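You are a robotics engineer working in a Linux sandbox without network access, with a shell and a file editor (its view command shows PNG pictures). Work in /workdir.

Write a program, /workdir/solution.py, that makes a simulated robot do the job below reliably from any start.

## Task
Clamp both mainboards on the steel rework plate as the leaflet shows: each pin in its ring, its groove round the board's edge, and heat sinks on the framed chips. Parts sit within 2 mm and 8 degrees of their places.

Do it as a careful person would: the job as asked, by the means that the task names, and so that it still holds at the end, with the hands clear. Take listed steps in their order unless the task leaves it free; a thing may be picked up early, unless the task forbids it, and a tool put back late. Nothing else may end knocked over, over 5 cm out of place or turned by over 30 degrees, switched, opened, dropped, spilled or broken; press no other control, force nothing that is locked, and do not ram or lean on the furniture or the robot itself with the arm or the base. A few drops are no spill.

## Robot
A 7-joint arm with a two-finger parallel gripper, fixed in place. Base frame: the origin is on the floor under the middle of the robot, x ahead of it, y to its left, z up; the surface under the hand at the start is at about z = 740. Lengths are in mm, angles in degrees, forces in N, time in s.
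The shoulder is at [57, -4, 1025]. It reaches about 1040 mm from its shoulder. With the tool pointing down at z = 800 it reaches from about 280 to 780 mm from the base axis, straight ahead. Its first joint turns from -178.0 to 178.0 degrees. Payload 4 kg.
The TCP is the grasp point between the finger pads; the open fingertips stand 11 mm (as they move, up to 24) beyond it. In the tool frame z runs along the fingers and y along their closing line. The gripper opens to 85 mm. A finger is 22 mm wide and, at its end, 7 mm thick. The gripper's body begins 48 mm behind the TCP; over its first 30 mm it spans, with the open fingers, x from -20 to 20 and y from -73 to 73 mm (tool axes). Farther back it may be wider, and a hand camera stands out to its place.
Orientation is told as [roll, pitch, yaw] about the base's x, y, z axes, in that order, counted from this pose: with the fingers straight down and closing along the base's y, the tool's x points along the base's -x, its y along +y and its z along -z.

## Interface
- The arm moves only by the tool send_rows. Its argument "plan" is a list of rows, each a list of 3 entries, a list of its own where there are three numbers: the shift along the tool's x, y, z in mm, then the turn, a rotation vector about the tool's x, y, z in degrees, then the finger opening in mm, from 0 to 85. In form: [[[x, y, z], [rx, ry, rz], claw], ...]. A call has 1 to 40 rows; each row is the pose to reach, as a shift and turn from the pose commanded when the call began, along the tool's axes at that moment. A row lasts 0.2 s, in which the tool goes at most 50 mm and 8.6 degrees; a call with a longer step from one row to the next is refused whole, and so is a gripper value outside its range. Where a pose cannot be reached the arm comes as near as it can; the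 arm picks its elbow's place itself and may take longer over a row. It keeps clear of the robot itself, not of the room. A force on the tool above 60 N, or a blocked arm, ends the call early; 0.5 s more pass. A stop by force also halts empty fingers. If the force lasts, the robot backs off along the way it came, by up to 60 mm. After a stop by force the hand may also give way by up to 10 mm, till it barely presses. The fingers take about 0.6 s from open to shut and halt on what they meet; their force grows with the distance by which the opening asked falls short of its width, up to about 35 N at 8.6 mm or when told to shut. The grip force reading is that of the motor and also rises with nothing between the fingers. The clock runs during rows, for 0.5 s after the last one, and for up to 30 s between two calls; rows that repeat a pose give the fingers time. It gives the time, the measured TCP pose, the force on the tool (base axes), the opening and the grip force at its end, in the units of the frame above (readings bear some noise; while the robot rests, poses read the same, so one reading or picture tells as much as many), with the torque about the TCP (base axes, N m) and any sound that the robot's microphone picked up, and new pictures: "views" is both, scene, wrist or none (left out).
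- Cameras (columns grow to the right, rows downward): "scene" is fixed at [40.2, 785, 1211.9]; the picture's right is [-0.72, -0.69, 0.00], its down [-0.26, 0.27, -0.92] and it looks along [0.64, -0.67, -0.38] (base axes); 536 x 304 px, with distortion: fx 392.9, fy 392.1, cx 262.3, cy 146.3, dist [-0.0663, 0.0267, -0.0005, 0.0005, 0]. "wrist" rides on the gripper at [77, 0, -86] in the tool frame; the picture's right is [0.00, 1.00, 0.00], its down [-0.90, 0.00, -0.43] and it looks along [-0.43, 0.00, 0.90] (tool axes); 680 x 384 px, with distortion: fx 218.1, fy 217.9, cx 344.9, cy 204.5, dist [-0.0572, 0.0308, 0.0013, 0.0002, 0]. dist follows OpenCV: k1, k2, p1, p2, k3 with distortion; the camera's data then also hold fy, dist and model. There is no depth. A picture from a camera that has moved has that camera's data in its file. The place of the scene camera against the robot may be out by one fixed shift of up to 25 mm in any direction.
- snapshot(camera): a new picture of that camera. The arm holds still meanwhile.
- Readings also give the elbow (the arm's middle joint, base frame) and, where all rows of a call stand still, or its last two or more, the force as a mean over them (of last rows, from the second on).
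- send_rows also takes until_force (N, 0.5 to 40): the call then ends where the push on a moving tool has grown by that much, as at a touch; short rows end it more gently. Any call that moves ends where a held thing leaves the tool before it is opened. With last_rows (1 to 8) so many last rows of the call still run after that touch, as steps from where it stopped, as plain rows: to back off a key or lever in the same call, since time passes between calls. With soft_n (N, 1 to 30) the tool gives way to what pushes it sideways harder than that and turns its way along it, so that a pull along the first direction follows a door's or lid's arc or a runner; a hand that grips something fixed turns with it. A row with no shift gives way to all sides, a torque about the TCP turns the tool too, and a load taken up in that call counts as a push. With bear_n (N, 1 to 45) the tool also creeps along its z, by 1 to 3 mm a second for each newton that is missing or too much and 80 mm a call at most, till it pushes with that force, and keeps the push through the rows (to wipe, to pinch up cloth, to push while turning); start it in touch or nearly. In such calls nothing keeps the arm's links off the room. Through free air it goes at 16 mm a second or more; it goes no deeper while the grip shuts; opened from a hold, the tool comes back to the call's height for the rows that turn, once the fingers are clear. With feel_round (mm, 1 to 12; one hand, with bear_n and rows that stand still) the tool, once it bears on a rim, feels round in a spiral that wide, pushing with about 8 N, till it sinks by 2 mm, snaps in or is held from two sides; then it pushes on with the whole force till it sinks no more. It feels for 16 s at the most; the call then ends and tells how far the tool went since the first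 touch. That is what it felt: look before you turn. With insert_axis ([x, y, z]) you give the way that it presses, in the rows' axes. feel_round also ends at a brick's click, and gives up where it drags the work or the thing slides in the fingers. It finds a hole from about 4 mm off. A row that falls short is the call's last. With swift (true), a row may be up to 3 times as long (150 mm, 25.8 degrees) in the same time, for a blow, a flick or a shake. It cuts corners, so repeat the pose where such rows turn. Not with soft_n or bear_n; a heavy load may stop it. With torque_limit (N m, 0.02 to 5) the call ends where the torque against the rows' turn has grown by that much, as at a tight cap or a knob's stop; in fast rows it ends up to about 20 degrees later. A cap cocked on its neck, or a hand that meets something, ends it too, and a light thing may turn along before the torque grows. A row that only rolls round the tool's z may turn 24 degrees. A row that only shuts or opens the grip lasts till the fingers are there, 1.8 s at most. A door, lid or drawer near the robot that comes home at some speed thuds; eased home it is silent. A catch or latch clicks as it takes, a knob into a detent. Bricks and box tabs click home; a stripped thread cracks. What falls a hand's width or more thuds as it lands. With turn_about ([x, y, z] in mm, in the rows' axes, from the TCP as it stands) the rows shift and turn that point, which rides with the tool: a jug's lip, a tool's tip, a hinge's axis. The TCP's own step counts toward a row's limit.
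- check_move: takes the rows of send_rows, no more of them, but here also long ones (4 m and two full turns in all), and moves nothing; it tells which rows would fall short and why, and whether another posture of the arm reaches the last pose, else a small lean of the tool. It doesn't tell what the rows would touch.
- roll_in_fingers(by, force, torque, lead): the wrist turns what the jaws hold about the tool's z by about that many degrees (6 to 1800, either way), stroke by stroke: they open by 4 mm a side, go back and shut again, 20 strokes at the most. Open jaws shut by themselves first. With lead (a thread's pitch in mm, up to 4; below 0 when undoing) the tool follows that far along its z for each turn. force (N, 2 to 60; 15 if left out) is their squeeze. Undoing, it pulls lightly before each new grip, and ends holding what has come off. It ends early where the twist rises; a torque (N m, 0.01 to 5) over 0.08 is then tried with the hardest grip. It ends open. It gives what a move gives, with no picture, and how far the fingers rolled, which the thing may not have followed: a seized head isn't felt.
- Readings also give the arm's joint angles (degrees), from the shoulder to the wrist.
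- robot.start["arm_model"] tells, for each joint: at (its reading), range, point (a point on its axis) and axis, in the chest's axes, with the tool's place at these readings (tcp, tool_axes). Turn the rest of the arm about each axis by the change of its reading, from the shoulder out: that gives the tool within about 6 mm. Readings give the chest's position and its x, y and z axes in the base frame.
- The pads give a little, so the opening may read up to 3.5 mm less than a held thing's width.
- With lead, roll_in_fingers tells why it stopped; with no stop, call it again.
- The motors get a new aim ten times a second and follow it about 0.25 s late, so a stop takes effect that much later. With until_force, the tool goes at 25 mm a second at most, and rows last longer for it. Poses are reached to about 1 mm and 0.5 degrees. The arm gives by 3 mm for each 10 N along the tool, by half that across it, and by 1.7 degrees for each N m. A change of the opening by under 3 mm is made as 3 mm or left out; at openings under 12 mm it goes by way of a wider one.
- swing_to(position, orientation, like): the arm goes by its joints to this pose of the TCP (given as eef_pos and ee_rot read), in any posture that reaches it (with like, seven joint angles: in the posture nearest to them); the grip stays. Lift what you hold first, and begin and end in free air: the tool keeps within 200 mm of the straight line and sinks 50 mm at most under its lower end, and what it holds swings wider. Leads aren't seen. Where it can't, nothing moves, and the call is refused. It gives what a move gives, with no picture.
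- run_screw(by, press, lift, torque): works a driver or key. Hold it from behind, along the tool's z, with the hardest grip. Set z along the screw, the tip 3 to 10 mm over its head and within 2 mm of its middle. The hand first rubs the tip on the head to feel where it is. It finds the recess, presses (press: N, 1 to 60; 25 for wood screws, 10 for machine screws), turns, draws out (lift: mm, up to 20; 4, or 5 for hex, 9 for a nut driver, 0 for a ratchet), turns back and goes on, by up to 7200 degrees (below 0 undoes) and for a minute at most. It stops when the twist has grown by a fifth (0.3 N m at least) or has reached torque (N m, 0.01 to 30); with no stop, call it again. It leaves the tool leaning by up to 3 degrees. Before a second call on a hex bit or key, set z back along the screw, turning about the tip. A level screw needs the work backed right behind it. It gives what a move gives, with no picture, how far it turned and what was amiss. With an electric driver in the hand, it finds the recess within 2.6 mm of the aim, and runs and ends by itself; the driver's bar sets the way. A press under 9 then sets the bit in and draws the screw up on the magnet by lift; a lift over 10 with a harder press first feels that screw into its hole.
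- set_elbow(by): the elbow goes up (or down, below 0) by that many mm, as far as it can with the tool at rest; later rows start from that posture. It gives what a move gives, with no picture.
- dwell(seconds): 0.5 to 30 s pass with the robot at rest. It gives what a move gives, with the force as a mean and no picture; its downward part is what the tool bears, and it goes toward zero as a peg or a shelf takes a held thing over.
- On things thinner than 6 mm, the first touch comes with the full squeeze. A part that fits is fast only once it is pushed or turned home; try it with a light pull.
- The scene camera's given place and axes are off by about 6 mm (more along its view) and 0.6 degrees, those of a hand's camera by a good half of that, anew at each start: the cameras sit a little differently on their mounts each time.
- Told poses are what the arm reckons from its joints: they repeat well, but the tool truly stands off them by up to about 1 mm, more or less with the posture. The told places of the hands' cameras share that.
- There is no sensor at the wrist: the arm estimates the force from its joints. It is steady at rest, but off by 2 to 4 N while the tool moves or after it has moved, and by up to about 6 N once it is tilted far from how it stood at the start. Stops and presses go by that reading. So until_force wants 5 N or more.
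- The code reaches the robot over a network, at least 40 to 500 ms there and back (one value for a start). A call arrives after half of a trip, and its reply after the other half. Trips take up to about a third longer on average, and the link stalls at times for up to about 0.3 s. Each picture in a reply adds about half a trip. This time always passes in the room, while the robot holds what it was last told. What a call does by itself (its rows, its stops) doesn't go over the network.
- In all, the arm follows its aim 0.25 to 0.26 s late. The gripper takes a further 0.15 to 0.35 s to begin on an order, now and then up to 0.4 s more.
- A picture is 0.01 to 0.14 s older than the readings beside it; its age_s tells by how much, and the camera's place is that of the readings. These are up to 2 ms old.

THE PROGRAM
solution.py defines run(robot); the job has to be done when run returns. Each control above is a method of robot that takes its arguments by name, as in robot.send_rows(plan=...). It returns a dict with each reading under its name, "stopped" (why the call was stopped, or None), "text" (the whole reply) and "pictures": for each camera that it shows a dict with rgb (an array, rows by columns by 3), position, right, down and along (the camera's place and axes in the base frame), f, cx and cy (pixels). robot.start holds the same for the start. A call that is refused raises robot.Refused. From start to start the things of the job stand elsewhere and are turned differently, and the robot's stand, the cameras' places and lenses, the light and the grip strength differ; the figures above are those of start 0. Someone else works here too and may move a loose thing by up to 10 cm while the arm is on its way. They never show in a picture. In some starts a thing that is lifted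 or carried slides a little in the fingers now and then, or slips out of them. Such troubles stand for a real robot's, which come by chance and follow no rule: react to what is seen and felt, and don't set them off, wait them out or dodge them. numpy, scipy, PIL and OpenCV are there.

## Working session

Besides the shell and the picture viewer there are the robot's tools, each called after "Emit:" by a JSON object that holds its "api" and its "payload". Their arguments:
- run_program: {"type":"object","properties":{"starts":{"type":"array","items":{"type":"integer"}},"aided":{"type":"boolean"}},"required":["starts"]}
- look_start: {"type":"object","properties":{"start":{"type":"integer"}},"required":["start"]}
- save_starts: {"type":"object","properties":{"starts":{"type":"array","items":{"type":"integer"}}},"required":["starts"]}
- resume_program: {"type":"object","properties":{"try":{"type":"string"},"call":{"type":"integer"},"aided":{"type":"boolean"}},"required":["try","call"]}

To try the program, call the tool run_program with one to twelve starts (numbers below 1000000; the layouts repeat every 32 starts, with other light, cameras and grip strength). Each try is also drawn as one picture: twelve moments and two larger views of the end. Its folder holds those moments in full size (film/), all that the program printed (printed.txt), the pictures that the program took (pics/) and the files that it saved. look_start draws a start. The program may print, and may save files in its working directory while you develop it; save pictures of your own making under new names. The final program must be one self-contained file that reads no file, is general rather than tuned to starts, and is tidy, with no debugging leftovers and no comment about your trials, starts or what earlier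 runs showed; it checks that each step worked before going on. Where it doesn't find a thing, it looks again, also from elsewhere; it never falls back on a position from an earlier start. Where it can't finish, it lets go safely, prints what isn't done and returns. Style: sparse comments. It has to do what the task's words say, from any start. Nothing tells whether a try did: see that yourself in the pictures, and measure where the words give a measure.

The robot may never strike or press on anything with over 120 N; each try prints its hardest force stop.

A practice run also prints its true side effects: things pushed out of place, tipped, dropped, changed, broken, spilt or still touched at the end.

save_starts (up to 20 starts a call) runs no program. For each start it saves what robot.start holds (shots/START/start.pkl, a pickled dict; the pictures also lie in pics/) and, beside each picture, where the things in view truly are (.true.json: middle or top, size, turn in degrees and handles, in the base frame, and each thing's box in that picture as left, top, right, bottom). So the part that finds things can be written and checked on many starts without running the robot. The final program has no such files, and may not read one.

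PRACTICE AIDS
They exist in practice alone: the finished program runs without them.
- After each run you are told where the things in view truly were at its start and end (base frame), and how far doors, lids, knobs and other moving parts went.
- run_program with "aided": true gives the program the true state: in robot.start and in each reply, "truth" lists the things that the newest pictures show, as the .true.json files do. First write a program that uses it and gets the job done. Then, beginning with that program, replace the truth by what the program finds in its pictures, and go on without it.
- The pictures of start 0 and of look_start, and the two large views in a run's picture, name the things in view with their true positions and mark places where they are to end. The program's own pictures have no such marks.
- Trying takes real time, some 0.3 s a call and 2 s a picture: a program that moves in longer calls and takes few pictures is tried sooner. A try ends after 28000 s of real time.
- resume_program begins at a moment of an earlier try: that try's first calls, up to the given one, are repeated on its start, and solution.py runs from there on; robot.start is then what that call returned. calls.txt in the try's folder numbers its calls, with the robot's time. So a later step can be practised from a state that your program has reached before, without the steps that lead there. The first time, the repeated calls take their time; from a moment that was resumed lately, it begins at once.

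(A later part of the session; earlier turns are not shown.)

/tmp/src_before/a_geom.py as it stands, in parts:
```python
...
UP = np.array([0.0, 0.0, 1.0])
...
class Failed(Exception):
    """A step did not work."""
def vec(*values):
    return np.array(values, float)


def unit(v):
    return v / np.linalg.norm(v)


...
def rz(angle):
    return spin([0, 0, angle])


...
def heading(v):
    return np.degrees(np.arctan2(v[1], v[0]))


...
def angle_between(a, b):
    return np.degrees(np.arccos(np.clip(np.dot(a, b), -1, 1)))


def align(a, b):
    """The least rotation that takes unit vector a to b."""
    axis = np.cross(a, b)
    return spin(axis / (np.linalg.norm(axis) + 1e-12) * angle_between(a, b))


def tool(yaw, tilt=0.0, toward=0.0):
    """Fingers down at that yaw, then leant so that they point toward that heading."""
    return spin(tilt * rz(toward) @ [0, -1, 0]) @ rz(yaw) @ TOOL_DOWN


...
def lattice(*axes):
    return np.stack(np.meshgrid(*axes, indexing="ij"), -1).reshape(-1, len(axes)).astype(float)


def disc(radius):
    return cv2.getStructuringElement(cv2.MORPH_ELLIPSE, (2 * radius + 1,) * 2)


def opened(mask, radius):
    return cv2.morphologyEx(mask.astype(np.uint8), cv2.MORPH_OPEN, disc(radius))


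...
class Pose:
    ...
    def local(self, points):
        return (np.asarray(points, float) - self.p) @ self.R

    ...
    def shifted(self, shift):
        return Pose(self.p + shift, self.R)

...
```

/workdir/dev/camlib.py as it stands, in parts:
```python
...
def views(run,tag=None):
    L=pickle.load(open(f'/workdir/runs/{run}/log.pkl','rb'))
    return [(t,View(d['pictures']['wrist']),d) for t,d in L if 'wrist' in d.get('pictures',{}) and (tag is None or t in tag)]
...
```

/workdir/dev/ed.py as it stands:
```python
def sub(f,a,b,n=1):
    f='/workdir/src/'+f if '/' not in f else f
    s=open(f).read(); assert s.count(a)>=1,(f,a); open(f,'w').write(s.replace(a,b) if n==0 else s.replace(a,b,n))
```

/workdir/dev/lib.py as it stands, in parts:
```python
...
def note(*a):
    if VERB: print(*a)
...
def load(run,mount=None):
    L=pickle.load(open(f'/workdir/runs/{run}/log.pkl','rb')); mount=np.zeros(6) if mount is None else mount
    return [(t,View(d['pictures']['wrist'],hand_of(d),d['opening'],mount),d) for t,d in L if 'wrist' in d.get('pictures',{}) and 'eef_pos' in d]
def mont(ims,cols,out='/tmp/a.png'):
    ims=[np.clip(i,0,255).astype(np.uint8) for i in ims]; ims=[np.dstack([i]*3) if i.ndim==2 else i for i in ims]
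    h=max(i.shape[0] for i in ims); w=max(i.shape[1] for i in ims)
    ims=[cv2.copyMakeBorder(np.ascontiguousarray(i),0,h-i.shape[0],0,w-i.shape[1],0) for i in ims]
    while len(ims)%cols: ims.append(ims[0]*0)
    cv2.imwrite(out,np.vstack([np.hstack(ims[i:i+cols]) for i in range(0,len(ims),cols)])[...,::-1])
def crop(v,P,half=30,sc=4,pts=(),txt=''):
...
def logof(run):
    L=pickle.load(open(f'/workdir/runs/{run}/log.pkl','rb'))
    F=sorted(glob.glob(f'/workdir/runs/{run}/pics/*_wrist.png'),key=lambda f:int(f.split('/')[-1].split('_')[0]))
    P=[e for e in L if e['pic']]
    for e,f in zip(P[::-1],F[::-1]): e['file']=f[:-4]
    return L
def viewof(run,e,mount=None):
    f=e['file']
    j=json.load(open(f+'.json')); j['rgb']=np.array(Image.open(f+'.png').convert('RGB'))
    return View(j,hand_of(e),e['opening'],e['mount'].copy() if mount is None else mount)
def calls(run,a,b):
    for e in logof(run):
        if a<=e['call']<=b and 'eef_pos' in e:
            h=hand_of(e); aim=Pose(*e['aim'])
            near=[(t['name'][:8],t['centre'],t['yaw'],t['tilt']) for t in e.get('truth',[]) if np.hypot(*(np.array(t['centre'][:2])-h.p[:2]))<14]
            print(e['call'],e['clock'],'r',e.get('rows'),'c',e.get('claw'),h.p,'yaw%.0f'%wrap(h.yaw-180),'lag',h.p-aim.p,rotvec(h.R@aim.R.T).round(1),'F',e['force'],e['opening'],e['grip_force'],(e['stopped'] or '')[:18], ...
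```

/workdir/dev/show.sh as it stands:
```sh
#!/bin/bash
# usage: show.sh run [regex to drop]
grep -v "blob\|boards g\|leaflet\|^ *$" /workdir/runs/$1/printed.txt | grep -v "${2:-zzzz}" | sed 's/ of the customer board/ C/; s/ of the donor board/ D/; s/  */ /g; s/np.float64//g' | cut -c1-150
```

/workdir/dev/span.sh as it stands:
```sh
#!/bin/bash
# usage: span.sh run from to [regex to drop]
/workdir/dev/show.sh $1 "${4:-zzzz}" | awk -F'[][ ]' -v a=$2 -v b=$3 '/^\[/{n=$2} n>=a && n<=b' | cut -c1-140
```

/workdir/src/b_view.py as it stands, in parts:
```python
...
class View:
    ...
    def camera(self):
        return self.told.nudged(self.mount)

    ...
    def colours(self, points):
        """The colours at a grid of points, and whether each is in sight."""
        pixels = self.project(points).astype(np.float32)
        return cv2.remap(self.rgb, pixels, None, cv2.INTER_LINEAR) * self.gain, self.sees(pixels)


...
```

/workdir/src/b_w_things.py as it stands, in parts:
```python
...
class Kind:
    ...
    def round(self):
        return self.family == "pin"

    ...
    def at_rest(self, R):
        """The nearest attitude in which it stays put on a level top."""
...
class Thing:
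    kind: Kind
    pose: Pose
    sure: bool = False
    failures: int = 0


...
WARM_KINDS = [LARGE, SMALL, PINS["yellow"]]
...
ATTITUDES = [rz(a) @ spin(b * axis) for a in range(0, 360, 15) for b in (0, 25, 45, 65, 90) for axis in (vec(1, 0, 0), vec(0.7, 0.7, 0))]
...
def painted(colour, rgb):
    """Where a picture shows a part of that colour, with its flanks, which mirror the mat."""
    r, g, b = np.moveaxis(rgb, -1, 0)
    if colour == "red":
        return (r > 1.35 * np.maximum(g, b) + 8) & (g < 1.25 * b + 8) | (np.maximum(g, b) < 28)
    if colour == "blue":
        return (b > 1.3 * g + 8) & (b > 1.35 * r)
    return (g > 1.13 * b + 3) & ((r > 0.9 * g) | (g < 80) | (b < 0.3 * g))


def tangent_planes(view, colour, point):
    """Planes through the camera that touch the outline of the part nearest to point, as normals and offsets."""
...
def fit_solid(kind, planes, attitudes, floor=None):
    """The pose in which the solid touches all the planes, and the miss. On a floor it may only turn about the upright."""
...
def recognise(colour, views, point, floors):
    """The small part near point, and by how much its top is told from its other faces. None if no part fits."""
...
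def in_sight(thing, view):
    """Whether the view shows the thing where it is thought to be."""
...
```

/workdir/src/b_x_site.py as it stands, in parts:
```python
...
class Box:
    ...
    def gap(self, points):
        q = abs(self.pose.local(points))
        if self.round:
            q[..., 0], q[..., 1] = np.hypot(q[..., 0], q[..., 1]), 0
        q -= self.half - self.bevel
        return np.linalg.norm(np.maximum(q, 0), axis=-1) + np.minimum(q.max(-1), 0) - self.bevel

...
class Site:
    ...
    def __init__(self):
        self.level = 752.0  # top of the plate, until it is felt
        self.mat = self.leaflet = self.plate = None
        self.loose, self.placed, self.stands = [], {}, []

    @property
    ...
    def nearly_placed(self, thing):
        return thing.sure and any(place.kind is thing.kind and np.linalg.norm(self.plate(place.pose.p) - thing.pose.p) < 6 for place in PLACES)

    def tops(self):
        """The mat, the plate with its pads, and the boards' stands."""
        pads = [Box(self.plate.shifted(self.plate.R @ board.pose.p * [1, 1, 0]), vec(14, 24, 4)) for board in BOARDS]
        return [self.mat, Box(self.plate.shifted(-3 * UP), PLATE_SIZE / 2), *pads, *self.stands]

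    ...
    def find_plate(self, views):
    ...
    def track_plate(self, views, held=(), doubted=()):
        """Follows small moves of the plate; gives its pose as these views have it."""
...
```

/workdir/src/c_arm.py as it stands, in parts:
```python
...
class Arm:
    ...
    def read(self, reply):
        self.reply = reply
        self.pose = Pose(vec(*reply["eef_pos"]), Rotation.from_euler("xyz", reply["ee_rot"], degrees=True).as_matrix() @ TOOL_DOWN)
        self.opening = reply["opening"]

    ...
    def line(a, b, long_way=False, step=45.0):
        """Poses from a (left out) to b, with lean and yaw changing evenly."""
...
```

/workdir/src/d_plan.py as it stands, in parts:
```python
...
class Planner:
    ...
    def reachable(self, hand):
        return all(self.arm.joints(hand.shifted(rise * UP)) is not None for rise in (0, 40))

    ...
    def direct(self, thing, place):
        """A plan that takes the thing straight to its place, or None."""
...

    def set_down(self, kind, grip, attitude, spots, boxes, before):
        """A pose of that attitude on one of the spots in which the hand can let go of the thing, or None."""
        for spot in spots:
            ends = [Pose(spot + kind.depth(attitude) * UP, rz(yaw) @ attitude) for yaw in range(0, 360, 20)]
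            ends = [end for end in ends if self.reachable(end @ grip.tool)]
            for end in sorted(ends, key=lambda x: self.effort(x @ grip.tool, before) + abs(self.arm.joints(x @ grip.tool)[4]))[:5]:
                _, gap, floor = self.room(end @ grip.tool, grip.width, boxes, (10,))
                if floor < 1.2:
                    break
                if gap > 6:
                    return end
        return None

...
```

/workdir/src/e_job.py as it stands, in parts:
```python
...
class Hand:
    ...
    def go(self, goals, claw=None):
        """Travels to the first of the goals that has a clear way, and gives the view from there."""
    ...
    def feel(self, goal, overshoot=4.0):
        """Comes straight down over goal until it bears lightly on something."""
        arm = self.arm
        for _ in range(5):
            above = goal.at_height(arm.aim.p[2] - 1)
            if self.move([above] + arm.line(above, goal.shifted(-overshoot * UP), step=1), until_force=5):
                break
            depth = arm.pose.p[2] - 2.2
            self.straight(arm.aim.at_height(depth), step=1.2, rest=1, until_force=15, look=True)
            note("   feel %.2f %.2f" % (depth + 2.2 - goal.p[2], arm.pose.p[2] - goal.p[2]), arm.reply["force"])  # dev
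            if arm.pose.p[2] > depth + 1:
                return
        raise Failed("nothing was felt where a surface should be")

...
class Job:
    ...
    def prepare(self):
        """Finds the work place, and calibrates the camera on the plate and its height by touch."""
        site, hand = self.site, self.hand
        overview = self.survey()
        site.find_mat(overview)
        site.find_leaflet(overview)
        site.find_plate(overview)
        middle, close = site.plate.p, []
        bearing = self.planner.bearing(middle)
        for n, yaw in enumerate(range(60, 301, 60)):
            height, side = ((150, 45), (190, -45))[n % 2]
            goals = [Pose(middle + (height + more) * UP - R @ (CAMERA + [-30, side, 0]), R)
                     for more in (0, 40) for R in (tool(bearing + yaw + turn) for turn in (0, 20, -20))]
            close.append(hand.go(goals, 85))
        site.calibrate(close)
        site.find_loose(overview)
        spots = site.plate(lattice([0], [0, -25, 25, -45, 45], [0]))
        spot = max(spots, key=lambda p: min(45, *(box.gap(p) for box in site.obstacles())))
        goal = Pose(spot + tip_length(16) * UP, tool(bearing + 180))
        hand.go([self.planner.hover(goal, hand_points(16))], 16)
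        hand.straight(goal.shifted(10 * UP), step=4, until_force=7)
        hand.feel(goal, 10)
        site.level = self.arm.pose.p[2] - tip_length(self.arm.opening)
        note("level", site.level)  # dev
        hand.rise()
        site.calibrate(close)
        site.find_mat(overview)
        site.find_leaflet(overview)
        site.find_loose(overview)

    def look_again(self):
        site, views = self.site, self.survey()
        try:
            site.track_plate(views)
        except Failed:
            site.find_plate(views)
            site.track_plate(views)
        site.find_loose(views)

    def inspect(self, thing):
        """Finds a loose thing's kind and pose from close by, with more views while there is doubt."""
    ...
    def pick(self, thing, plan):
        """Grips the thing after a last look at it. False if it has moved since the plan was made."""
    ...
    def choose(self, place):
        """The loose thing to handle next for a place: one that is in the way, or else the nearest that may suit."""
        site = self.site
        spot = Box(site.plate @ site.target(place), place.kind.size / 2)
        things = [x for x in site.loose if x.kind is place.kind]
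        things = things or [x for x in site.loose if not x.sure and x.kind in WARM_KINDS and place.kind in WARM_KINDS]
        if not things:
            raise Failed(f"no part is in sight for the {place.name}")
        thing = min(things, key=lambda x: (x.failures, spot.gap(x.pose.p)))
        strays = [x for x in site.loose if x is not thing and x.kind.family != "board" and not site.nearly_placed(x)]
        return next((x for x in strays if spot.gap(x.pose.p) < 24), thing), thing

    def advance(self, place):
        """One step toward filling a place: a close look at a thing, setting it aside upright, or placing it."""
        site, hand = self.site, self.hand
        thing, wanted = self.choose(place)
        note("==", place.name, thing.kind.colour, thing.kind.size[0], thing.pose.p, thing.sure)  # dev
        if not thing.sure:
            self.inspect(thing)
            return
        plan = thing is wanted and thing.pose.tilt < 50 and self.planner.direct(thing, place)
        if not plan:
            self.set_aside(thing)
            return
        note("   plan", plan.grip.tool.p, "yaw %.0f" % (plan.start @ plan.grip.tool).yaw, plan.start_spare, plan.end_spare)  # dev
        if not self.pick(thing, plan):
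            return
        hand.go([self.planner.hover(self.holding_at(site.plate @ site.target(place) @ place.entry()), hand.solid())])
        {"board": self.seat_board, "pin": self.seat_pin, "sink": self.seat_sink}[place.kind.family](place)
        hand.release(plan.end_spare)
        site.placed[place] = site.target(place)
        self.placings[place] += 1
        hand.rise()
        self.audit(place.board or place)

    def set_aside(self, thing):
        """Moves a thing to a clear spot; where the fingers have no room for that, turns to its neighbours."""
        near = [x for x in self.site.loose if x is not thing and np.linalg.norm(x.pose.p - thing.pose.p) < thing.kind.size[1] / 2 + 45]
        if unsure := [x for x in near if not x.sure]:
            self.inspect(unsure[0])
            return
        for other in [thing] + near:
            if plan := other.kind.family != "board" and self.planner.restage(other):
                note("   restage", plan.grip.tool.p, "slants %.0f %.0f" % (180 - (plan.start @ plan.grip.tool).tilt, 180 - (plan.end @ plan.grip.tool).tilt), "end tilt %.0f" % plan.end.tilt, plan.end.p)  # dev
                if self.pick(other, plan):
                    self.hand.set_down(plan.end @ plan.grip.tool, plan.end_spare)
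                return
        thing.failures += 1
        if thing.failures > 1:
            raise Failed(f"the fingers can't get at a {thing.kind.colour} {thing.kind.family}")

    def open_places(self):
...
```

```bash
cd /workdir && dev/span.sh 025_start20 222 350 "audit\|plate moved\|held share\|upright\|gauge\|short\|feel\|in sight\|gripped\|True"; echo ------; dev/span.sh 025_start28 20 45 "audit\|held share\|upright\|in sight\|gripped\|True";  dev/span.sh 025_start28 250 305 "audit\|plate moved\|held share\|upright\|gauge\|short\|feel\|in sight\|gripped\|True"
```

```text
[222 528] == large heat sink C copper 16.0 [726.65 263.27 753.87] False
[225 535] recognise copper 16.0 [726.43 263.23 751.37] up [-0. -0. 1.] miss 0.18/0.25 margin 3.60 views 3
[225 535] plan [ 0. 0. 24.82] yaw -107 12 8
[229 546] STOP stopped in row 5: the held thing left the tool; the commanded pose is now the measured one
Looking again: a part slipped out of the fingers.
[233 559] == large heat sink C copper 16.0 [730.34 263.99 753.87] False
[236 568] recognise copper 16.0 [730.12 263.94 751.37] up [-0. -0. 1.] miss 0.19/0.23 margin 3.59 views 3
[236 568] plan [ 0. 3. 24.82] yaw 175 8 8
[253 609] == small heat sink C copper 11.0 [485.5 -4.86 753.87] False
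[256 616] recognise copper 11.0 [484.53 -4.7 751.37] up [-0. -0. 1.] miss 0.17/0.22 margin 1.81 views 3
[256 616] plan [-3. 0. 26.7] yaw -122 12 2
[271 653] == large heat sink D copper 16.0 [731.52 303.24 753.87] False
[274 662] recognise copper 16.0 [730.7 303.38 751.37] up [-0. 0. 1.] miss 0.15/0.20 margin 3.60 views 3
[274 662] restage [ 1.9 0. 21.74] slants 5 5 end tilt 0 [568.5 257. 751.37]
[285 689] == large heat sink D copper 16.0 [568.81 257.68 751.37] False
[288 695] recognise copper 16.0 [569.07 257.18 751.37] up [ 0. -0. 1.] miss 0.19/0.21 margin 3.67 views 3
[288 695] plan [ 3. 0. 24.82] yaw 61 12 2
[305 731] == small heat sink D copper 11.0 [535.21 413.86 747.87] False
[308 738] recognise copper 11.0 [535.05 417.01 745.37] up [-0.52 0.85 0. ] miss 0.39/0.46 margin 0.00 views 3
[309 742] recognise copper 11.0 [535.09 417.25 745.37] up [-0.54 0.84 0. ] miss 0.39/0.43 margin 0.04 views 4
[310 746] recognise copper 11.0 [535.19 417.25 745.37] up [-0.53 0.85 0. ] miss 0.39/0.40 margin 0.13 views 5
Looking again: no copper sink is where one was seen.
[315 760] == small heat sink D copper 16.0 [535.2 413.17 747.87] False
[318 770] recognise copper 11.0 [535.14 417.3 745.37] up [-0.51 0.86 -0. ] miss 0.32/0.33 margin 0.01 views 3
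[319 774] recognise copper 11.0 [535.06 417.4 745.37] up [-0.51 0.86 -0. ] miss 0.30/0.32 margin 0.02 views 4
Looking again: no copper sink is where one was seen.
[324 790] == small heat sink D copper 11.0 [535.2 414.32 747.87] False
[327 798] recognise copper 11.0 [535.22 417.27 745.37] up [-0.52 0.85 0. ] miss 0.39/0.41 margin 0.01 views 3
[328 803] recognise copper 11.0 [535.2 417.32 745.37] up [-0.53 0.85 0. ] miss 0.33/0.35 margin 0.04 views 4
[329 808] recognise copper 11.0 [535.23 417.22 745.37] up [-0.52 0.85 -0. ] miss 0.39/0.42 margin 0.64 views 5
[329 808] restage [21.63 0. 15.14] slants 35 45 end tilt 10 [493.5 362. 752.25]
[333 822] recognise copper 11.0 [535.18 417.52 745.37] up [0.85 0.52 0. ] miss 0.30/0.35 margin 0.02 views 3
Looking again: no copper sink is where one was seen.
[338 836] == small heat sink D copper 16.0 [534.28 413.26 747.87] False
[341 845] recognise copper 11.0 [535.1 417.26 745.37] up [-0. 0. -1.] miss 0.30/0.31 margin 0.00 views 3
[342 850] recognise copper 11.0 [535.02 417.33 745.37] up [-0.53 0.85 0. ] miss 0.27/0.28 margin 0.05 views 4
[343 854] recognise copper 11.0 [535.05 417.26 745.37] up [-0.53 0.85 0. ] miss 0.39/0.40 margin 0.65 views 5
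[343 854] restage [-20.22 0. 16.97] slants 40 40 end tilt 10 [493.5 362. 752.25]
------
[23 75] plate moved [-0.33 0.33 -0.21] [-0.13 0.06 0.03] share [1.]
[23 75] gauge in hand [ 0.34 -0.18 -0.05] error [ 0.13 0.09 26.3 ] [-0.76 0.41 0.1 ]
[24 77] STOP stopped in row 7: the held thing left the tool; the commanded pose is now the measured one
Looking again: a part slipped out of the fingers.
[29 89] plate moved [-0.52 -0.68 -0.43] [0.04 0.11 0.09] share [0.52]
[29 89] == customer board grey 46.0 [578.24 158.89 754.97] False
[32 96] board grey [(0.58), (0.61), (0.32), (0.33)] [577.73 158.81 757.65] yaw -89.6 tilt 0.2 share 0.83
[32 96] plan [ 0. 0. 16.99] yaw 0 12 8
[37 111] plate moved [ 0.67 0.44 -0.01] [-0.1 0.1 -0.11] share [0.97]
[37 111] gauge in hand [-0.26 0.25 -0.31] error [-0.75 -0.3 27.13] [-0.13 -0.1 0.31]
[38 114] plate moved [ 0.06 0.21 -0.18] [-0.11 0.1 -0.02] share [0.99]
[38 114] gauge in hand [ 0.41 -0.24 0.25] error [-0.15 0.37 6.94] [ 0.07 -0.26 0.32]
[40 119] feel 0.04 0.04 [-0.8, -1.8, 5.8]
[40 119] plate moved [-0.03 -0.06 -0.14] [-0.15 0.08 0.01] share [0.98]
[40 119] gauge in hand [-0.34 -0.05 -0.09] error [-0.25 0.28 0.11] [ 0.03 -0.2 0.05]
[44 125] plate moved [0.12 0.21 0.06] [-0.14 0.09 0.03] share [1.]
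[45 127] plate moved [-0.18 -0.6 -0.11] [-0.11 0.08 -0.02] share [0.96]
[45 127] == donor board green 46.0 [664.4 368.33 754.97] False
[259 599] == large heat sink D copper 16.0 [637.64 447.98 747.97] False
[262 608] recognise copper 16.0 [636.04 448.78 749.04] up [-0.01 0.45 0.89] miss 0.20/0.79 margin 2.52 views 3
[262 608] restage [10.49 0. 22.5 ] slants 11 25 end tilt 0 [506.57 353.8 751.47]
[273 632] == large heat sink D copper 16.0 [506.77 353.78 751.39] False
[276 639] recognise copper 16.0 [505.8 353.85 751.47] up [0. 0. 1.] miss 0.21/0.23 margin 3.31 views 3
[276 639] plan [ 3. 0. 25.82] yaw 80 12 8
[291 669] == small heat sink D copper 11.0 [299.23 80.59 747.97] False
[294 678] recognise copper 11.0 [293.7 82.55 745.47] up [ 0. -0. 1.] miss 0.19/0.19 margin 1.82 views 3
[294 678] restage [ 0. 3.8 21.57] slants 10 10 end tilt 0 [480.96 -96.47 751.47]
[305 704] == small heat sink D copper 11.0 [481.4 -95.66 751.55] False
```

```bash
cd /workdir && python3 - <<'E'
exec(open('dev/lib.py').read())
calls('025_start10',24,32)
E
dev/span.sh 025_start10 22 34
```

```text
24 78.9 r 8 c 41.0 [501.3 -19.7 780.7] yaw-94 lag [ 0.33 -0.52 -0.28] [-0.2  0.   0.1] F [1.8, 0.3, -0.4] 45.9 20.5  [('customer', [502.0, -20.0, 765.0], -4.0, 0)]
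25 81.5 r 12 c 41.0 [501.  -19.7 776.4] yaw-94 lag [ 0.03 -0.32  6.77] [-0.1  0.2  0.2] F [0.5, 0.3, 0.4] 45.9 21.3 stopped in row 8:  
26 82.9 r 3 c 41.0 [500.8 -19.7 774.4] yaw-94 lag [-0.17 -0.32  0.2 ] [-0.1  0.2  0.1] F [-0.3, 0.7, 0.1] 45.9 21.2  [('customer', [501.0, -20.0, 758.0], -4.0, 0)]
27 84.7 r 5 c 41.0 [501.4 -19.7 774.6] yaw-94 lag [ 0.43 -0.32  4.97] [-0.1  0.2  0.2] F [-0.1, 0.0, -0.2] 45.9 21.2 stopped in row 5:  
28 86.0 r 3 c 41.0 [501.6 -19.3 774.7] yaw-94 lag [0.63 0.08 2.3 ] [-0.1  0.3  0.2] F [0.3, 1.6, 1.8] 45.9 21.3  [('customer', [502.0, -20.0, 759.0], -4.0, 0)]
29 87.4 r 1 c 41.0 [501.4 -19.5 775.1] yaw-94 lag [-0.2 -0.2  0.4] [-0.1  0.2  0.2] F [0.9, -0.1, 0.1] 45.9 21.5  
30 88.9 r 2 c 54.0 [501.9 -19.7 775.5] yaw-94 lag [ 0.3 -0.4  0.8] [-0.1  0.2  0.2] F [0.9, -0.1, 0.2] 54.1 0.1  
31 90.7 r 5 c 54.0 [501.6 -19.5 801.2] yaw-94 lag [ 0.44 -0.13  0.36] [-0.1  0.1  0.1] F [2.2, -0.1, -1.1] 54.1 0.1  
32 92.2 r 4 c 85.0 [576.4 -58.4 807.9] yaw-94 lag [ 0.24 -0.31 -0.09] [-0.1  0.1 -0.1] F [-0.5, 0.3, 1.3] 84.8 0.1  []
[23 76] plate moved [-0.05 0.17 0.18] [-0.01 -0.03 0.03] share [0.99]
[23 76] held share 0.73
[23 76] gauge in hand [ 0.42 0.37 -0.47] error [ 0.77 -0.05 28.61] [0.01 1.29 0.15]
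[24 79] plate moved [ 0.27 -0.03 0.11] [-0.06 -0.04 -0.04] share [0.97]
[24 79] held share 0.81
[24 79] gauge in hand [ 0.24 0.2 -0.26] error [ 0.29 -0.33 7.07] [-0.12 0.19 0.16]
[26 83] feel 2.77 0.77 [-0.3, 0.7, 0.1]
[28 86] feel 0.97 1.07 [0.3, 1.6, 1.8]
[28 86] plate moved [ 0.48 -0.15 0.47] [-0.1 -0.04 0.05] share [0.98]
[28 86] held share 0.81
[28 86] gauge in hand [-0.04 -0.22 -0.11] error [-0.17 0.25 0.82] [ 0.45 0.32 -0.01]
[32 92] plate moved [ 0.27 -0.23 0.05] [-0.04 -0. 0.02] share [0.91]
[33 94] plate moved [-0.11 0.4 0.3 ] [-0.02 -0.08 -0. ] share [0.97]
[33 94] audit customer board [-0.22 0.18 0.06] [-0.36 0.11 0.04] share 0.86
[33 94] == donor board green 46.0 [669.77 308.63 754.99] False
```

```bash
cd /workdir && python3 - <<'E'
exec(open('dev/lib.py').read())
L=logof('025_start10')
for e in L:
    if e['call'] in (25,27): print(e['text'][:900]); print()
import re
from collections import Counter
C=Counter()
for r in glob.glob('runs/*/log.pkl'):
    try: M=pickle.load(open(r,'rb'))
    except Exception: continue
    for e in M:
        if isinstance(e,dict) and e.get('stopped'): C[re.sub(r'row \d+','row',e['stopped'])[:110]]+=1
for k,v in C.most_common(25): print(v,k)
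E
```

```text
clock: 81.5
eef_pos: [501.0, -19.7, 776.4]
ee_rot: [1.0, -0.3, -93.7]
force: [0.5, 0.3, 0.4]
moment: [0.05, 0.03, 0.15]
opening: 45.9
grip_force: 21.3
joint angles: [-18.1, 42.1, -23.2, 107.4, 27.9, 35.2, 63.6]
elbow: [324.0, -91.9, 1339.0]
joints allow a turn about the tool's z of: [320.0, -140.0]
chest position: [-0.1, -0.1, 1024.7]
chest axes: [[1.0, 0.0, 0.0], [0.0, 1.0, 0.0], [0.0, 0.0, 1.0]]
stopped in row 8: the force on the tool changed by as much as was asked; the commanded pose now lies on the row's line, as far along as the tool got

clock: 84.7
eef_pos: [501.4, -19.7, 774.6]
ee_rot: [1.0, -0.3, -93.7]
force: [-0.1, 0.0, -0.2]
moment: [0.02, 0.02, 0.02]
opening: 45.9
grip_force: 21.2
joint angles: [-18.0, 42.3, -23.1, 107.3, 28.0, 35.0, 63.5]
elbow: [325.9, -93.0, 1337.0]
joints allow a turn about the tool's z of: [320.0, -140.0]
chest position: [-0.1, -0.1, 1024.7]
chest axes: [[1.0, 0.0, 0.0], [0.0, 1.0, 0.0], [0.0, 0.0, 1.0]]
stops so far: 1, the hardest at 60 N
stopped in row 5: the force on the tool passed its limit at 60 N (the readings are from after the stop); the commanded pose is now the measured one

256 stopped in row: the force on the tool changed by as much as was asked; the commanded pose now lies on the row'
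5 stopped in row: the held thing left the tool; the commanded pose is now the measured one
1 stopped in row: the force on the tool passed its limit at 60 N (the readings are from after the stop); the com
```

```bash
cd /workdir && cat > /tmp/t.py <<'E'
exec(open('dev/lib.py').read())
run='025_start20'
L=logof(run); ims=[]
P=vec(535.1,417.3,745.4)
for e in L:
    if e['pic'] and (306<=e['call']<=311 or 316<=e['call']<=320 or 325<=e['call']<=334):
        v=viewof(run,e); d=unit(P-v.camera.p)
        ims.append(crop(v,P,20,5,[],'%d sl%.0f hd%.0f'%(e['call'],angle_between(d,-UP),heading(d))))
mont(ims,7)
E
python3 /tmp/t.py; dev/span.sh 025_start20 328 335
```

```text
[328 803] upright yellow [530.96 411.72 747.95] dz 0.07 share 0.15 coloured 0.43
[328 803] recognise copper 11.0 [535.2 417.32 745.37] up [-0.53 0.85 0. ] miss 0.33/0.35 margin 0.04 views 4
[329 808] upright yellow [531.04 411.69 747.84] dz -0.04 share 0.12 coloured 0.42
[329 808] recognise copper 11.0 [535.23 417.22 745.37] up [-0.52 0.85 -0. ] miss 0.39/0.42 margin 0.64 views 5
[329 808] == small heat sink D copper 11.0 [535.23 417.22 745.37] True
[329 808] restage [21.63 0. 15.14] slants 35 45 end tilt 10 [493.5 362. 752.25]
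[330 813] in sight 12.17
[333 822] upright yellow [534.31 410.12 747.75] dz -0.13 share 0.14 coloured 0.43
[333 822] recognise copper 11.0 [535.18 417.52 745.37] up [0.85 0.52 0. ] miss 0.30/0.35 margin 0.02 views 3
[334 825] upright yellow [532.9 412.59 747.97] dz 0.10 share 0.18 coloured 0.42
Looking again: no copper sink is where one was seen.
```

View /tmp/a.png

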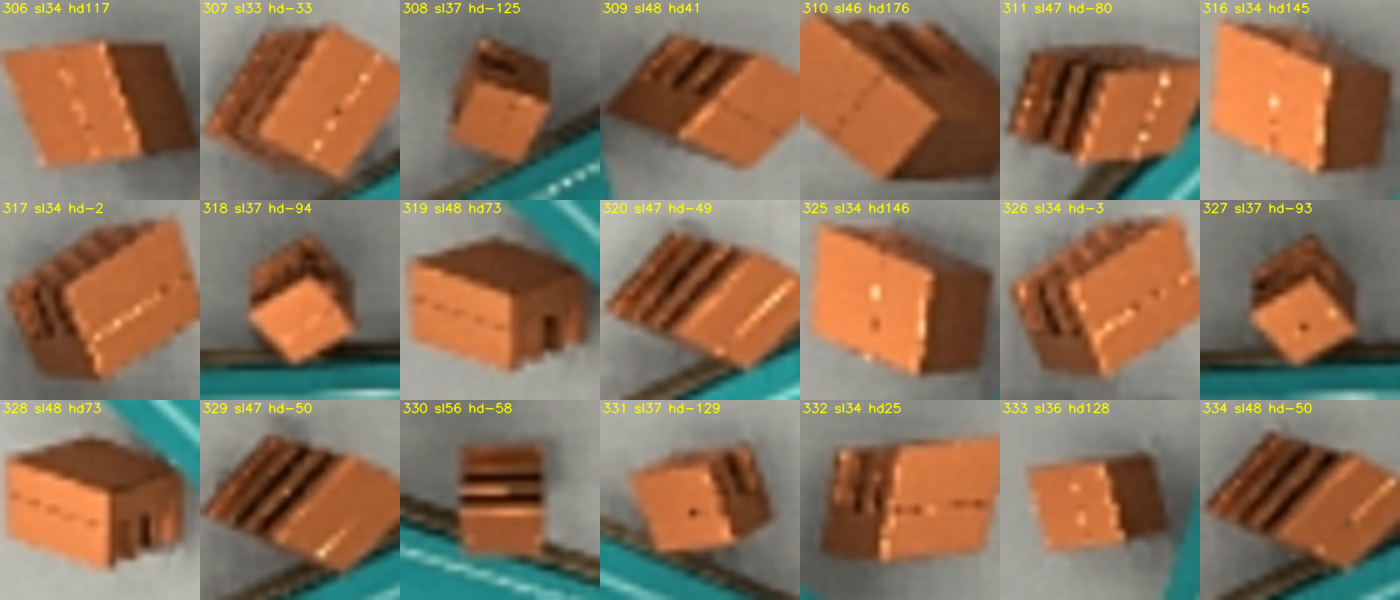

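```bash
cd /workdir && cat > /tmp/t.py <<'E'
exec(open('dev/lib.py').read())
import os
rows=[]
def stats(px):
    r,g,b=px.T+1e-3
    return 'n%d g %s r/g %s b/g %s'%(len(px),np.percentile(g,[10,50,90]).round(),np.percentile(r/g,[10,50,90]),np.percentile(b/g,[10,50,90]))
for run in ('025_start20','025_start10','025_start28','025_start29','016_start4','016_start27'):
    L=logof(run); txt=open(f'runs/{run}/printed.txt').read()
    import re
    m=re.findall(r'mat \[(.*?)\] (\S+) \[(.*?)\]',txt)[-1]
    mat=Box(Pose(vec(*m[0].split()),rz(float(m[1]))),vec(*m[2].split()))
    F=[];S=[]
    for e in L:
        if not e['pic'] or e['call']<14 or e['held'] or 'file' not in e: continue
        v=viewof(run,e); c=mat.pose.local(v.camera.p)
        for ax in (0,1):
            for s in (-1,1):
                if s*c[ax]>mat.half[ax]+40 and c[2]<220:
                    pts=np.zeros((60,3)); pts[:,ax]=s*mat.half[ax]; pts[:,1-ax]=np.clip(c[1-ax]+np.linspace(-60,60,60),-mat.half[1-ax]+9,mat.half[1-ax]-9)
                    grid=mat.pose(pts[None]+np.linspace(-9,9,37)[:,None,None]*UP)
                    rgb,seen=v.colours(grid); ok=cv2.erode((painted('copper',cv2.GaussianBlur(rgb,(0,0),1))&seen).astype(np.uint8),disc(1))>0
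                    F.append(rgb[ok])
        for t in e.get('truth',[]):
            if 'sink' in t['name'] and 749<t['centre'][2]<755 and np.linalg.norm(v.camera.p-t['centre'])<190:
                P=vec(*t['centre']); ax=align(-UP,unit(P-v.camera.p)); sp=np.arange(-14,14,0.4)
                rgb,seen=v.colours(P+lattice(sp,sp,[0]).reshape(len(sp),-1,3)@ax.T); rgb=cv2.GaussianBlur(rgb,(0,0),1)
                ok=(cv2.erode((painted('copper',rgb)&seen).astype(np.uint8),disc(2))>0)&(rgb[...,0]<1.45*rgb[...,1])
                S.append(rgb[ok])
    print(run,'flank',stats(np.vstack(F)) if F and len(np.vstack(F)) else None); print('      dull sink',stats(np.vstack(S)) if S else None)
E
python3 /tmp/t.py
```

```text
025_start20 flank n3723 g [48. 64. 83.] r/g [0.99 1.14 1.55] b/g [0.63 0.75 0.81]
      dull sink n18597 g [ 35.  53. 178.] r/g [0.51 1.2  1.41] b/g [0.51 0.62 0.7 ]
025_start10 flank n861 g [ 60.  72. 111.] r/g [1.01 1.09 1.21] b/g [0.72 0.8  0.84]
      dull sink n21145 g [ 35.  60. 177.] r/g [0.46 1.2  1.4 ] b/g [0.52 0.63 0.74]
025_start28 flank n2128 g [ 60.  72. 141.] r/g [0.9  1.05 1.5 ] b/g [0.6  0.76 0.82]
      dull sink n11174 g [ 36.  57. 161.] r/g [0.47 1.24 1.42] b/g [0.49 0.61 0.69]
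025_start29 flank n468 g [ 45.  58. 162.] r/g [0.9  1.04 1.22] b/g [0.38 0.77 0.83]
      dull sink n7719 g [ 35. 117. 184.] r/g [0.52 1.23 1.41] b/g [0.46 0.66 0.74]
016_start4 flank n1588 g [46. 62. 88.] r/g [0.95 1.09 1.21] b/g [0.68 0.77 0.83]
      dull sink n24450 g [ 36.  56. 147.] r/g [0.44 1.15 1.4 ] b/g [0.52 0.62 0.76]
016_start27 flank n316 g [53. 65. 78.] r/g [0.88 1.07 1.16] b/g [0.69 0.76 0.81]
      dull sink n23253 g [ 35.  71. 168.] r/g [0.4  1.23 1.41] b/g [0.5  0.63 0.73]
```

```bash
cd /workdir && cat dev/t_rec.py | head -60; cat > dev/t_outline.py <<'E'
"""For every close view of a loose warm part with known pose (by the program's later result): how far the tangent planes miss."""
exec(open('dev/lib.py').read())
import re
VERB=False
tot=[]
for run in sys.argv[1:]:
    L={e['call']:e for e in logof(run)}; txt=open(f'runs/{run}/printed.txt').read()
    groups=re.findall(r'\[(\d+) \d+\]\s+recognise (copper|yellow) (\S+) \[(.*?)\] up \[(.*?)\].*views (\d)',txt)
    for call,col,size,p,up,n in groups:
        call=int(call); P=vec(*p.split()); views=[]
        for c in range(call,call-int(n),-1):
            if L[c]['pic']: views.append(viewof(run,L[c]))
        lv=L[call]['level']
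        planes=[x for x in (tangent_planes(v,col,P) for v in views) if x]
        if len(planes)<2: print(run,call,'few'); continue
        kind,pose,miss=min(((k,*fit_solid(k,planes,ATTITUDES)) for k in WARM_KINDS),key=lambda x:x[2])
        tot.append((run,call,kind.size[0],len(planes),round(miss,2),pose.p))
pickle.dump(tot,open('/tmp/o.pkl','wb')); print(len(tot),np.mean([t[4] for t in tot]),max(t[4] for t in tot),sum(t[3] for t in tot))
E
R="025_start10 025_start20 025_start28 024_start27 016_start4"; python3 dev/t_outline.py $R; cp /tmp/o.pkl /tmp/o0.pkl
python3 - <<'E'
exec(open('dev/ed.py').read())
sub('b_w_things.py','''    return (g > 1.13 * b + 3) & ((r > 0.9 * g) | (g < 80) | (b < 0.3 * g))''','''    mat_edge = (abs(r - 1.1 * g) < 0.2 * g) & (b > 0.68 * g) & (g < 100)
    return (g > 1.13 * b + 3) & ((r > 0.9 * g) | (g < 80) | (b < 0.3 * g)) & ~mat_edge''')
E
python3 dev/t_outline.py $R; python3 - <<'E'
import pickle,numpy as np
a,b=[pickle.load(open(f,'rb')) for f in ('/tmp/o0.pkl','/tmp/o.pkl')]
for x,y in zip(a,b):
    if abs(x[4]-y[4])>0.04 or x[2]!=y[2] or np.linalg.norm(x[5]-y[5])>0.3: print(x[:5],y[2:5],(y[5]-x[5]).round(2))
E
```

```text
exec(open('dev/lib.py').read())
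cal=pickle.load(open('dev/cal.pkl','rb')); VERB=False
for s in (4,10,20,27,28,29):
    V=load(f'008_start{s}',cal[s][0]); groups=[]
    for t,v,d in V:
        if d.get('info') and ('sink' in t or 'yellow' in t):
            if groups and groups[-1][0]==d['info']: groups[-1][1].append(v)
            else: groups.append((d['info'],[v]))
    for info,vs in groups:
        col='copper'; c=vec(*info['centre']); t0=time.time()
        T,mg=recognise(col,vs,c+[2,-2,1],lambda p:[740 if info['foot_top_z'][0]<744 else 746]); P=T.pose
        pl=[tangent_planes(v,col,c) for v in vs]; pl=[x for x in pl if x]
        print(s,info['name'][:10],'|',T.kind.size[0],(P.p-c).round(1),'tilt',info['tilt'],round(P.tilt),'dyaw',round(wrap(P.yaw-info['yaw'],180)),'margin %.2f'%mg,len(pl),np.array([fit_solid(k,pl,ATTITUDES)[1] for k in WARM_KINDS]),'%.1f'%(time.time()-t0))
016_start4 370 few
57 0.2533333333333333 0.43 197
016_start4 370 few
57 0.29649122807017547 0.47 197
('025_start10', 242, np.float64(16.0), 3, np.float64(0.15)) (np.float64(16.0), 3, np.float64(0.17)) [ 0.01  0.1  -0.38]
('025_start10', 293, np.float64(16.0), 3, np.float64(0.3)) (np.float64(16.0), 3, np.float64(0.33)) [ 0.03  0.08 -0.33]
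('025_start10', 294, np.float64(16.0), 4, np.float64(0.3)) (np.float64(16.0), 4, np.float64(0.35)) [ 0.03  0.06 -0.19]
('025_start10', 308, np.float64(16.0), 3, np.float64(0.25)) (np.float64(16.0), 3, np.float64(0.36)) [ 0.11  0.08 -0.06]
('025_start10', 319, np.float64(16.0), 3, np.float64(0.21)) (np.float64(16.0), 3, np.float64(0.33)) [ 0.22  0.04 -0.12]
('025_start10', 320, np.float64(16.0), 4, np.float64(0.27)) (np.float64(16.0), 4, np.float64(0.37)) [0.1  0.03 0.01]
('025_start10', 321, np.float64(16.0), 5, np.float64(0.27)) (np.float64(16.0), 5, np.float64(0.35)) [ 0.12  0.08 -0.05]
('025_start10', 322, np.float64(16.0), 6, np.float64(0.29)) (np.float64(16.0), 6, np.float64(0.35)) [ 0.1   0.04 -0.03]
('025_start10', 336, np.float64(16.0), 3, np.float64(0.25)) (np.float64(16.0), 3, np.float64(0.31)) [ 0.11  0.1  -0.1 ]
('025_start10', 356, np.float64(11.0), 3, np.float64(0.2)) (np.float64(11.0), 3, np.float64(0.26)) [-0.09  0.13 -0.3 ]
('025_start20', 225, np.float64(16.0), 3, np.float64(0.15)) (np.float64(16.0), 3, np.float64(0.19)) [ 0.01  0.06 -0.06]
('025_start20', 236, np.float64(16.0), 3, np.float64(0.15)) (np.float64(16.0), 3, np.float64(0.2)) [-0.02  0.02 -0.08]
('025_start20', 288, np.float64(16.0), 3, np.float64(0.17)) (np.float64(16.0), 3, np.float64(0.27)) [ 0.07  0.   -0.39]
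('025_start20', 308, np.float64(11.0), 3, np.float64(0.38)) (np.float64(11.0), 3, np.float64(0.23)) [-0.02  0.38 -0.13]
('025_start20', 309, np.float64(11.0), 4, np.float64(0.39)) (np.float64(11.0), 4, np.float64(0.25)) [ 0.04  0.3  -0.  ]
('025_start20', 310, np.float64(11.0), 5, np.float64(0.39)) (np.float64(11.0), 5, np.float64(0.27)) [-0.05  0.13  0.09]
('025_start20', 318, np.float64(11.0), 3, np.float64(0.33)) (np.float64(11.0), 3, np.float64(0.23)) [-0.03  0.04  0.15]
('025_start20', 319, np.float64(11.0), 4, np.float64(0.33)) (np.float64(11.0), 4, np.float64(0.24)) [-0.    0.06  0.11]
('025_start20', 327, np.float64(11.0), 3, np.float64(0.41)) (np.float64(11.0), 3, np.float64(0.29)) [-0.05  0.1   0.1 ]
('025_start20', 328, np.float64(11.0), 4, np.float64(0.35)) (np.float64(11.0), 4, np.float64(0.26)) [-0.01  0.08  0.17]
('025_start20', 329, np.float64(11.0), 5, np.float64(0.43)) (np.float64(11.0), 5, np.float64(0.29)) [-0.04  0.1   0.09]
('025_start20', 333, np.float64(11.0), 3, np.float64(0.28)) (np.float64(11.0), 3, np.float64(0.22)) [-0.04  0.04  0.14]
('025_start20', 341, np.float64(11.0), 3, np.float64(0.3)) (np.float64(11.0), 3, np.float64(0.24)) [-0.03  0.05  0.11]
('025_start20', 342, np.float64(11.0), 4, np.float64(0.27)) (np.float64(11.0), 4, np.float64(0.23)) [-0.01  0.03  0.16]
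('025_start20', 343, np.float64(11.0), 5, np.float64(0.41)) (np.float64(11.0), 5, np.float64(0.26)) [-0.01  0.08  0.08]
('025_start20', 357, np.float64(11.0), 3, np.float64(0.21)) (np.float64(11.0), 3, np.float64(0.39)) [-0.17 -0.11 -0.75]
('025_start28', 215, np.float64(16.0), 3, np.float64(0.19)) (np.float64(16.0), 3, np.float64(0.35)) [ 0.01  0.08 -0.55]
('025_start28', 233, np.float64(11.0), 3, np.float64(0.3)) (np.float64(11.0), 3, np.float64(0.43)) [0.07 0.07 0.39]
('025_start28', 245, np.float64(11.0), 3, np.float64(0.16)) (np.float64(11.0), 3, np.float64(0.31)) [ 0.01  0.09 -0.21]
('025_start28', 262, np.float64(16.0), 3, np.float64(0.19)) (np.float64(16.0), 3, np.float64(0.23)) [0.04 0.04 0.08]
('025_start28', 276, np.float64(16.0), 3, np.float64(0.22)) (np.float64(16.0), 3, np.float64(0.47)) [-0.17  0.05 -0.41]
('025_start28', 294, np.float64(11.0), 3, np.float64(0.18)) (np.float64(11.0), 3, np.float64(0.23)) [-0.06  0.12  0.19]
('025_start28', 308, np.float64(11.0), 3, np.float64(0.22)) (np.float64(11.0), 3, np.float64(0.44)) [ 0.09  0.15 -0.38]
('024_start27', 205, np.float64(16.0), 3, np.float64(0.16)) (np.float64(16.0), 3, np.float64(0.26)) [-0.01  0.18 -0.36]
('024_start27', 222, np.float64(11.0), 3, np.float64(0.2)) (np.float64(11.0), 3, np.float64(0.29)) [ 0.07  0.18 -0.35]
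('024_start27', 255, np.float64(16.0), 3, np.float64(0.16)) (np.float64(16.0), 3, np.float64(0.31)) [-0.02  0.09 -0.41]
('024_start27', 275, np.float64(11.0), 3, np.float64(0.21)) (np.float64(11.0), 3, np.float64(0.28)) [-0.04  0.07  0.56]
('016_start4', 225, np.float64(16.0), 3, np.float64(0.22)) (np.float64(16.0), 3, np.float64(0.46)) [ 0.05  0.18 -0.64]
('016_start4', 242, np.float64(11.0), 3, np.float64(0.17)) (np.float64(11.0), 3, np.float64(0.29)) [-0.03  0.1  -0.39]
('016_start4', 285, np.float64(16.0), 3, np.float64(0.19)) (np.float64(16.0), 3, np.float64(0.23)) [-0.05  0.1  -0.49]
('016_start4', 328, np.float64(11.0), 3, np.float64(0.15)) (np.float64(11.0), 3, np.float64(0.2)) [ 0.12  0.15 -0.28]
('016_start4', 347, np.float64(11.0), 3, np.float64(0.17)) (np.float64(11.0), 3, np.float64(0.36)) [-0.03  0.08 -0.48]
('016_start4', 382, np.float64(11.0), 3, np.float64(0.22)) (np.float64(11.0), 3, np.float64(0.38)) [-0.04  0.11 -0.54]
('016_start4', 401, np.float64(11.0), 3, np.float64(0.18)) (np.float64(11.0), 3, np.float64(0.32)) [-0.03  0.1  -0.48]
('016_start4', 420, np.float64(11.0), 3, np.float64(0.17)) (np.float64(11.0), 3, np.float64(0.33)) [-0.    0.03 -0.49]
('016_start4', 439, np.float64(11.0), 3, np.float64(0.16)) (np.float64(11.0), 3, np.float64(0.32)) [-0.06  0.14 -0.51]
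```

```bash
cd /workdir && python3 - <<'E'
exec(open('dev/ed.py').read())
sub('b_w_things.py','''    mat_edge = (abs(r - 1.1 * g) < 0.2 * g) & (b > 0.68 * g) & (g < 100)
    return (g > 1.13 * b + 3) & ((r > 0.9 * g) | (g < 80) | (b < 0.3 * g)) & ~mat_edge''','''    brown = (abs(r - 1.1 * g) < 0.2 * g) & (b > 0.68 * g) & (g < 100)
    mat_edge = brown & (opened(brown, 2).mean() > 0.02)
    return (g > 1.13 * b + 3) & ((r > 0.9 * g) | (g < 80) | (b < 0.3 * g)) & ~mat_edge''')
E
R="025_start10 025_start20 025_start28 024_start27 016_start4"; python3 dev/t_outline.py $R; cat > /tmp/cmp.py <<'E'
import pickle,numpy as np
a,b=[pickle.load(open(f,'rb')) for f in ('/tmp/o0.pkl','/tmp/o.pkl')]
for x,y in zip(a,b):
    if abs(x[4]-y[4])>0.04 or x[2]!=y[2] or np.linalg.norm(x[5]-y[5])>0.3: print(x[0],x[1],x[2],x[4],'->',y[2],y[4],(y[5]-x[5]).round(2))
E
python3 /tmp/cmp.py
cat > /tmp/t.py <<'E'
exec(open('dev/lib.py').read())
run='025_start20'; VERB=False
L={e['call']:e for e in logof(run)}
P=vec(535.1,417.3,745.4); lv=L[330]['level']
for cs in ((306,307,308,309,310,311),(316,317,318,319,320),(331,332,333,334)):
    T,m=recognise('copper',[viewof(run,L[c]) for c in cs],P,lambda p:[lv-12]); print(T and (T.pose.p,T.pose.R[:,2]),m)
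VERB=True; print(in_sight(T,viewof(run,L[330])))
E
python3 /tmp/t.py
```

```text
016_start4 370 few
57 0.2331578947368421 0.39 197
025_start10 242 16.0 0.15 -> 16.0 0.17 [ 0.01  0.1  -0.38]
025_start20 236 16.0 0.15 -> 16.0 0.2 [-0.02  0.02 -0.08]
025_start20 308 11.0 0.38 -> 11.0 0.23 [ 0.01  0.33 -0.24]
025_start20 309 11.0 0.39 -> 11.0 0.23 [ 0.01  0.24 -0.14]
025_start20 310 11.0 0.39 -> 11.0 0.25 [-0.04  0.09  0.  ]
025_start20 318 11.0 0.33 -> 11.0 0.22 [ 0.   -0.02  0.03]
025_start20 319 11.0 0.33 -> 11.0 0.23 [ 0.01 -0.01  0.02]
025_start20 327 11.0 0.41 -> 11.0 0.27 [ 0.    0.01 -0.02]
025_start20 328 11.0 0.35 -> 11.0 0.23 [ 0.01 -0.01  0.01]
025_start20 329 11.0 0.43 -> 11.0 0.27 [-0.02  0.01 -0.04]
025_start20 333 11.0 0.28 -> 11.0 0.21 [-0.02  0.02 -0.02]
025_start20 341 11.0 0.3 -> 11.0 0.21 [ 0.01 -0.    0.  ]
025_start20 342 11.0 0.27 -> 11.0 0.21 [ 0.02 -0.02  0.02]
025_start20 343 11.0 0.41 -> 11.0 0.24 [ 0.02  0.02 -0.02]
025_start28 294 11.0 0.18 -> 11.0 0.31 [ 0.05 -0.02  0.04]
024_start27 275 11.0 0.21 -> 11.0 0.25 [ 0.08 -0.09  0.13]
016_start4 285 16.0 0.19 -> 16.0 0.25 [ 0.04  0.04 -0.21]
(array([535.21, 417.27, 745.37]), array([-0.53,  0.85,  0.  ])) 0.6896605547109178
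(array([535.15, 417.37, 745.37]), array([-0.52,  0.85,  0.  ])) 0.525137163103999
(array([535.22, 417.42, 745.37]), array([-0.5 ,  0.86,  0.  ])) 0.5473833404394799
   in sight 0.42
True
```

```bash
cd /workdir && python3 - <<'E'
exec(open('dev/ed.py').read())
sub('d_plan.py','''            ends = [end for end in ends if self.reachable(end @ grip.tool)]
''','''            ends = [end for end in ends if self.reachable(end @ grip.tool) and self.can_right(kind, end)]
''')
sub('d_plan.py','''    def set_down(self, kind, grip''','''    def can_right(self, kind, pose):
        """False if the thing would lie on its side with its top where the arm can't lean in from."""
        top = kind.at_rest(pose.R)[:, 2]
        leans = [tool(heading(top) + flip, 45, heading(-top)) for flip in (0, 180)]
        return abs(top[2]) > 0.7 or any(self.reachable(Pose(pose.p - 22 * R[:, 2], R)) for R in leans)

    def set_down(self, kind, grip''')
sub('e_job.py','''goal.shifted(-overshoot * UP), step=1)''','''goal.shifted(-overshoot * UP), step=0.7)''')
sub('e_job.py','''            site.find_plate(views)
            site.track_plate(views)
''','''            site.find_plate(views)
''')
sub('b_w_things.py','''    sure: bool = False
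    failures: int = 0
''','''    sure: bool = False
''')
sub('b_x_site.py','''        self.loose, self.placed, self.stands = [], {}, []
''','''        self.loose, self.placed, self.stands, self.setbacks = [], {}, [], []
''')
sub('b_x_site.py','''    def tops(self):''','''    def failures(self, thing):
        return sum(np.linalg.norm(point - thing.pose.p) < 12 for point in self.setbacks)

    def tops(self):''')
sub('e_job.py','''        thing = min(things, key=lambda x: (x.failures, spot.gap(x.pose.p)))
        strays = [x for x in site.loose if x is not thing and x.kind.family != "board" and not site.nearly_placed(x)]
        return next((x for x in strays if spot.gap(x.pose.p) < 24), thing), thing
''','''        thing = min(things, key=lambda x: (site.failures(x) // 2, spot.gap(x.pose.p)))
        strays = [x for x in site.loose if x is not thing and x.kind.family != "board" and not site.nearly_placed(x)]
        return next((x for x in strays if spot.gap(x.pose.p) < 24 and site.failures(x) < 3), thing), thing
''')
sub('e_job.py','''        site, hand = self.site, self.hand
        thing, wanted = self.choose(place)
        note("==", place.name, thing.kind.colour, thing.kind.size[0], thing.pose.p, thing.sure)  # dev
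        if not thing.sure:
            self.inspect(thing)
            return
        plan = thing is wanted and thing.pose.tilt < 50 and self.planner.direct(thing, place)
        if not plan:
            self.set_aside(thing)
            return
        note("   plan", plan.grip.tool.p, "yaw %.0f" % (plan.start @ plan.grip.tool).yaw, plan.start_spare, plan.end_spare)  # dev
        if not self.pick(thing, plan):
            return
        hand.go(''','''        thing, wanted = self.choose(place)
        note("==", place.name, thing.kind.colour, thing.kind.size[0], thing.pose.p, thing.sure)  # dev
        try:
            if not thing.sure:
                self.inspect(thing)
            elif plan := thing is wanted and thing.pose.tilt < 50 and self.planner.direct(thing, place):
                note("   plan", plan.grip.tool.p, "yaw %.0f" % (plan.start @ plan.grip.tool).yaw, plan.start_spare, plan.end_spare)  # dev
                if self.pick(thing, plan):
                    self.seat(place, plan)
            else:
                self.set_aside(thing)
        except Failed:
            self.site.setbacks.append(thing.pose.p)
            raise

    def seat(self, place, plan):
        site, hand = self.site, self.hand
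        hand.go(''')
sub('e_job.py','''        thing.failures += 1
        if thing.failures > 1:
            raise Failed(f"the fingers can't get at a {thing.kind.colour} {thing.kind.family}")
''','''        raise Failed(f"the fingers can't get at a {thing.kind.colour} {thing.kind.family}")
''')
E
cat > /tmp/t.py <<'E'
exec(open('dev/lib.py').read())
run='025_start28'
L={e['call']:e for e in logof(run)}
vs=[viewof(run,L[c]) for c in range(1,12) if L[c]['pic']]
print([c for c in range(1,12) if L[c]['pic']])
vs=vs[:4]
xs,ys=np.arange(100,960,1.5),np.arange(-750,750,1.5)
pts=lattice(xs,ys,[740]).reshape(len(xs),len(ys),3); tot=0;W=1e-12
for v in vs:
    rgb,seen=v.colours(pts); s=v.camera.p-pts; w=(seen*(s[...,2]/np.linalg.norm(s,axis=2))**12)[...,None]; tot=tot+rgb*w; W=W+w
im=np.ascontiguousarray(tot/W).astype(np.float32)
for x in (200,250,300): cv2.line(im,(0,int((x-100)/1.5)),(30,int((x-100)/1.5)),(255,0,255),1)
mont([im],1)
E
python3 /tmp/t.py
```

```text
[2, 3, 4, 5, 6, 7, 8, 9, 10, 11]
```

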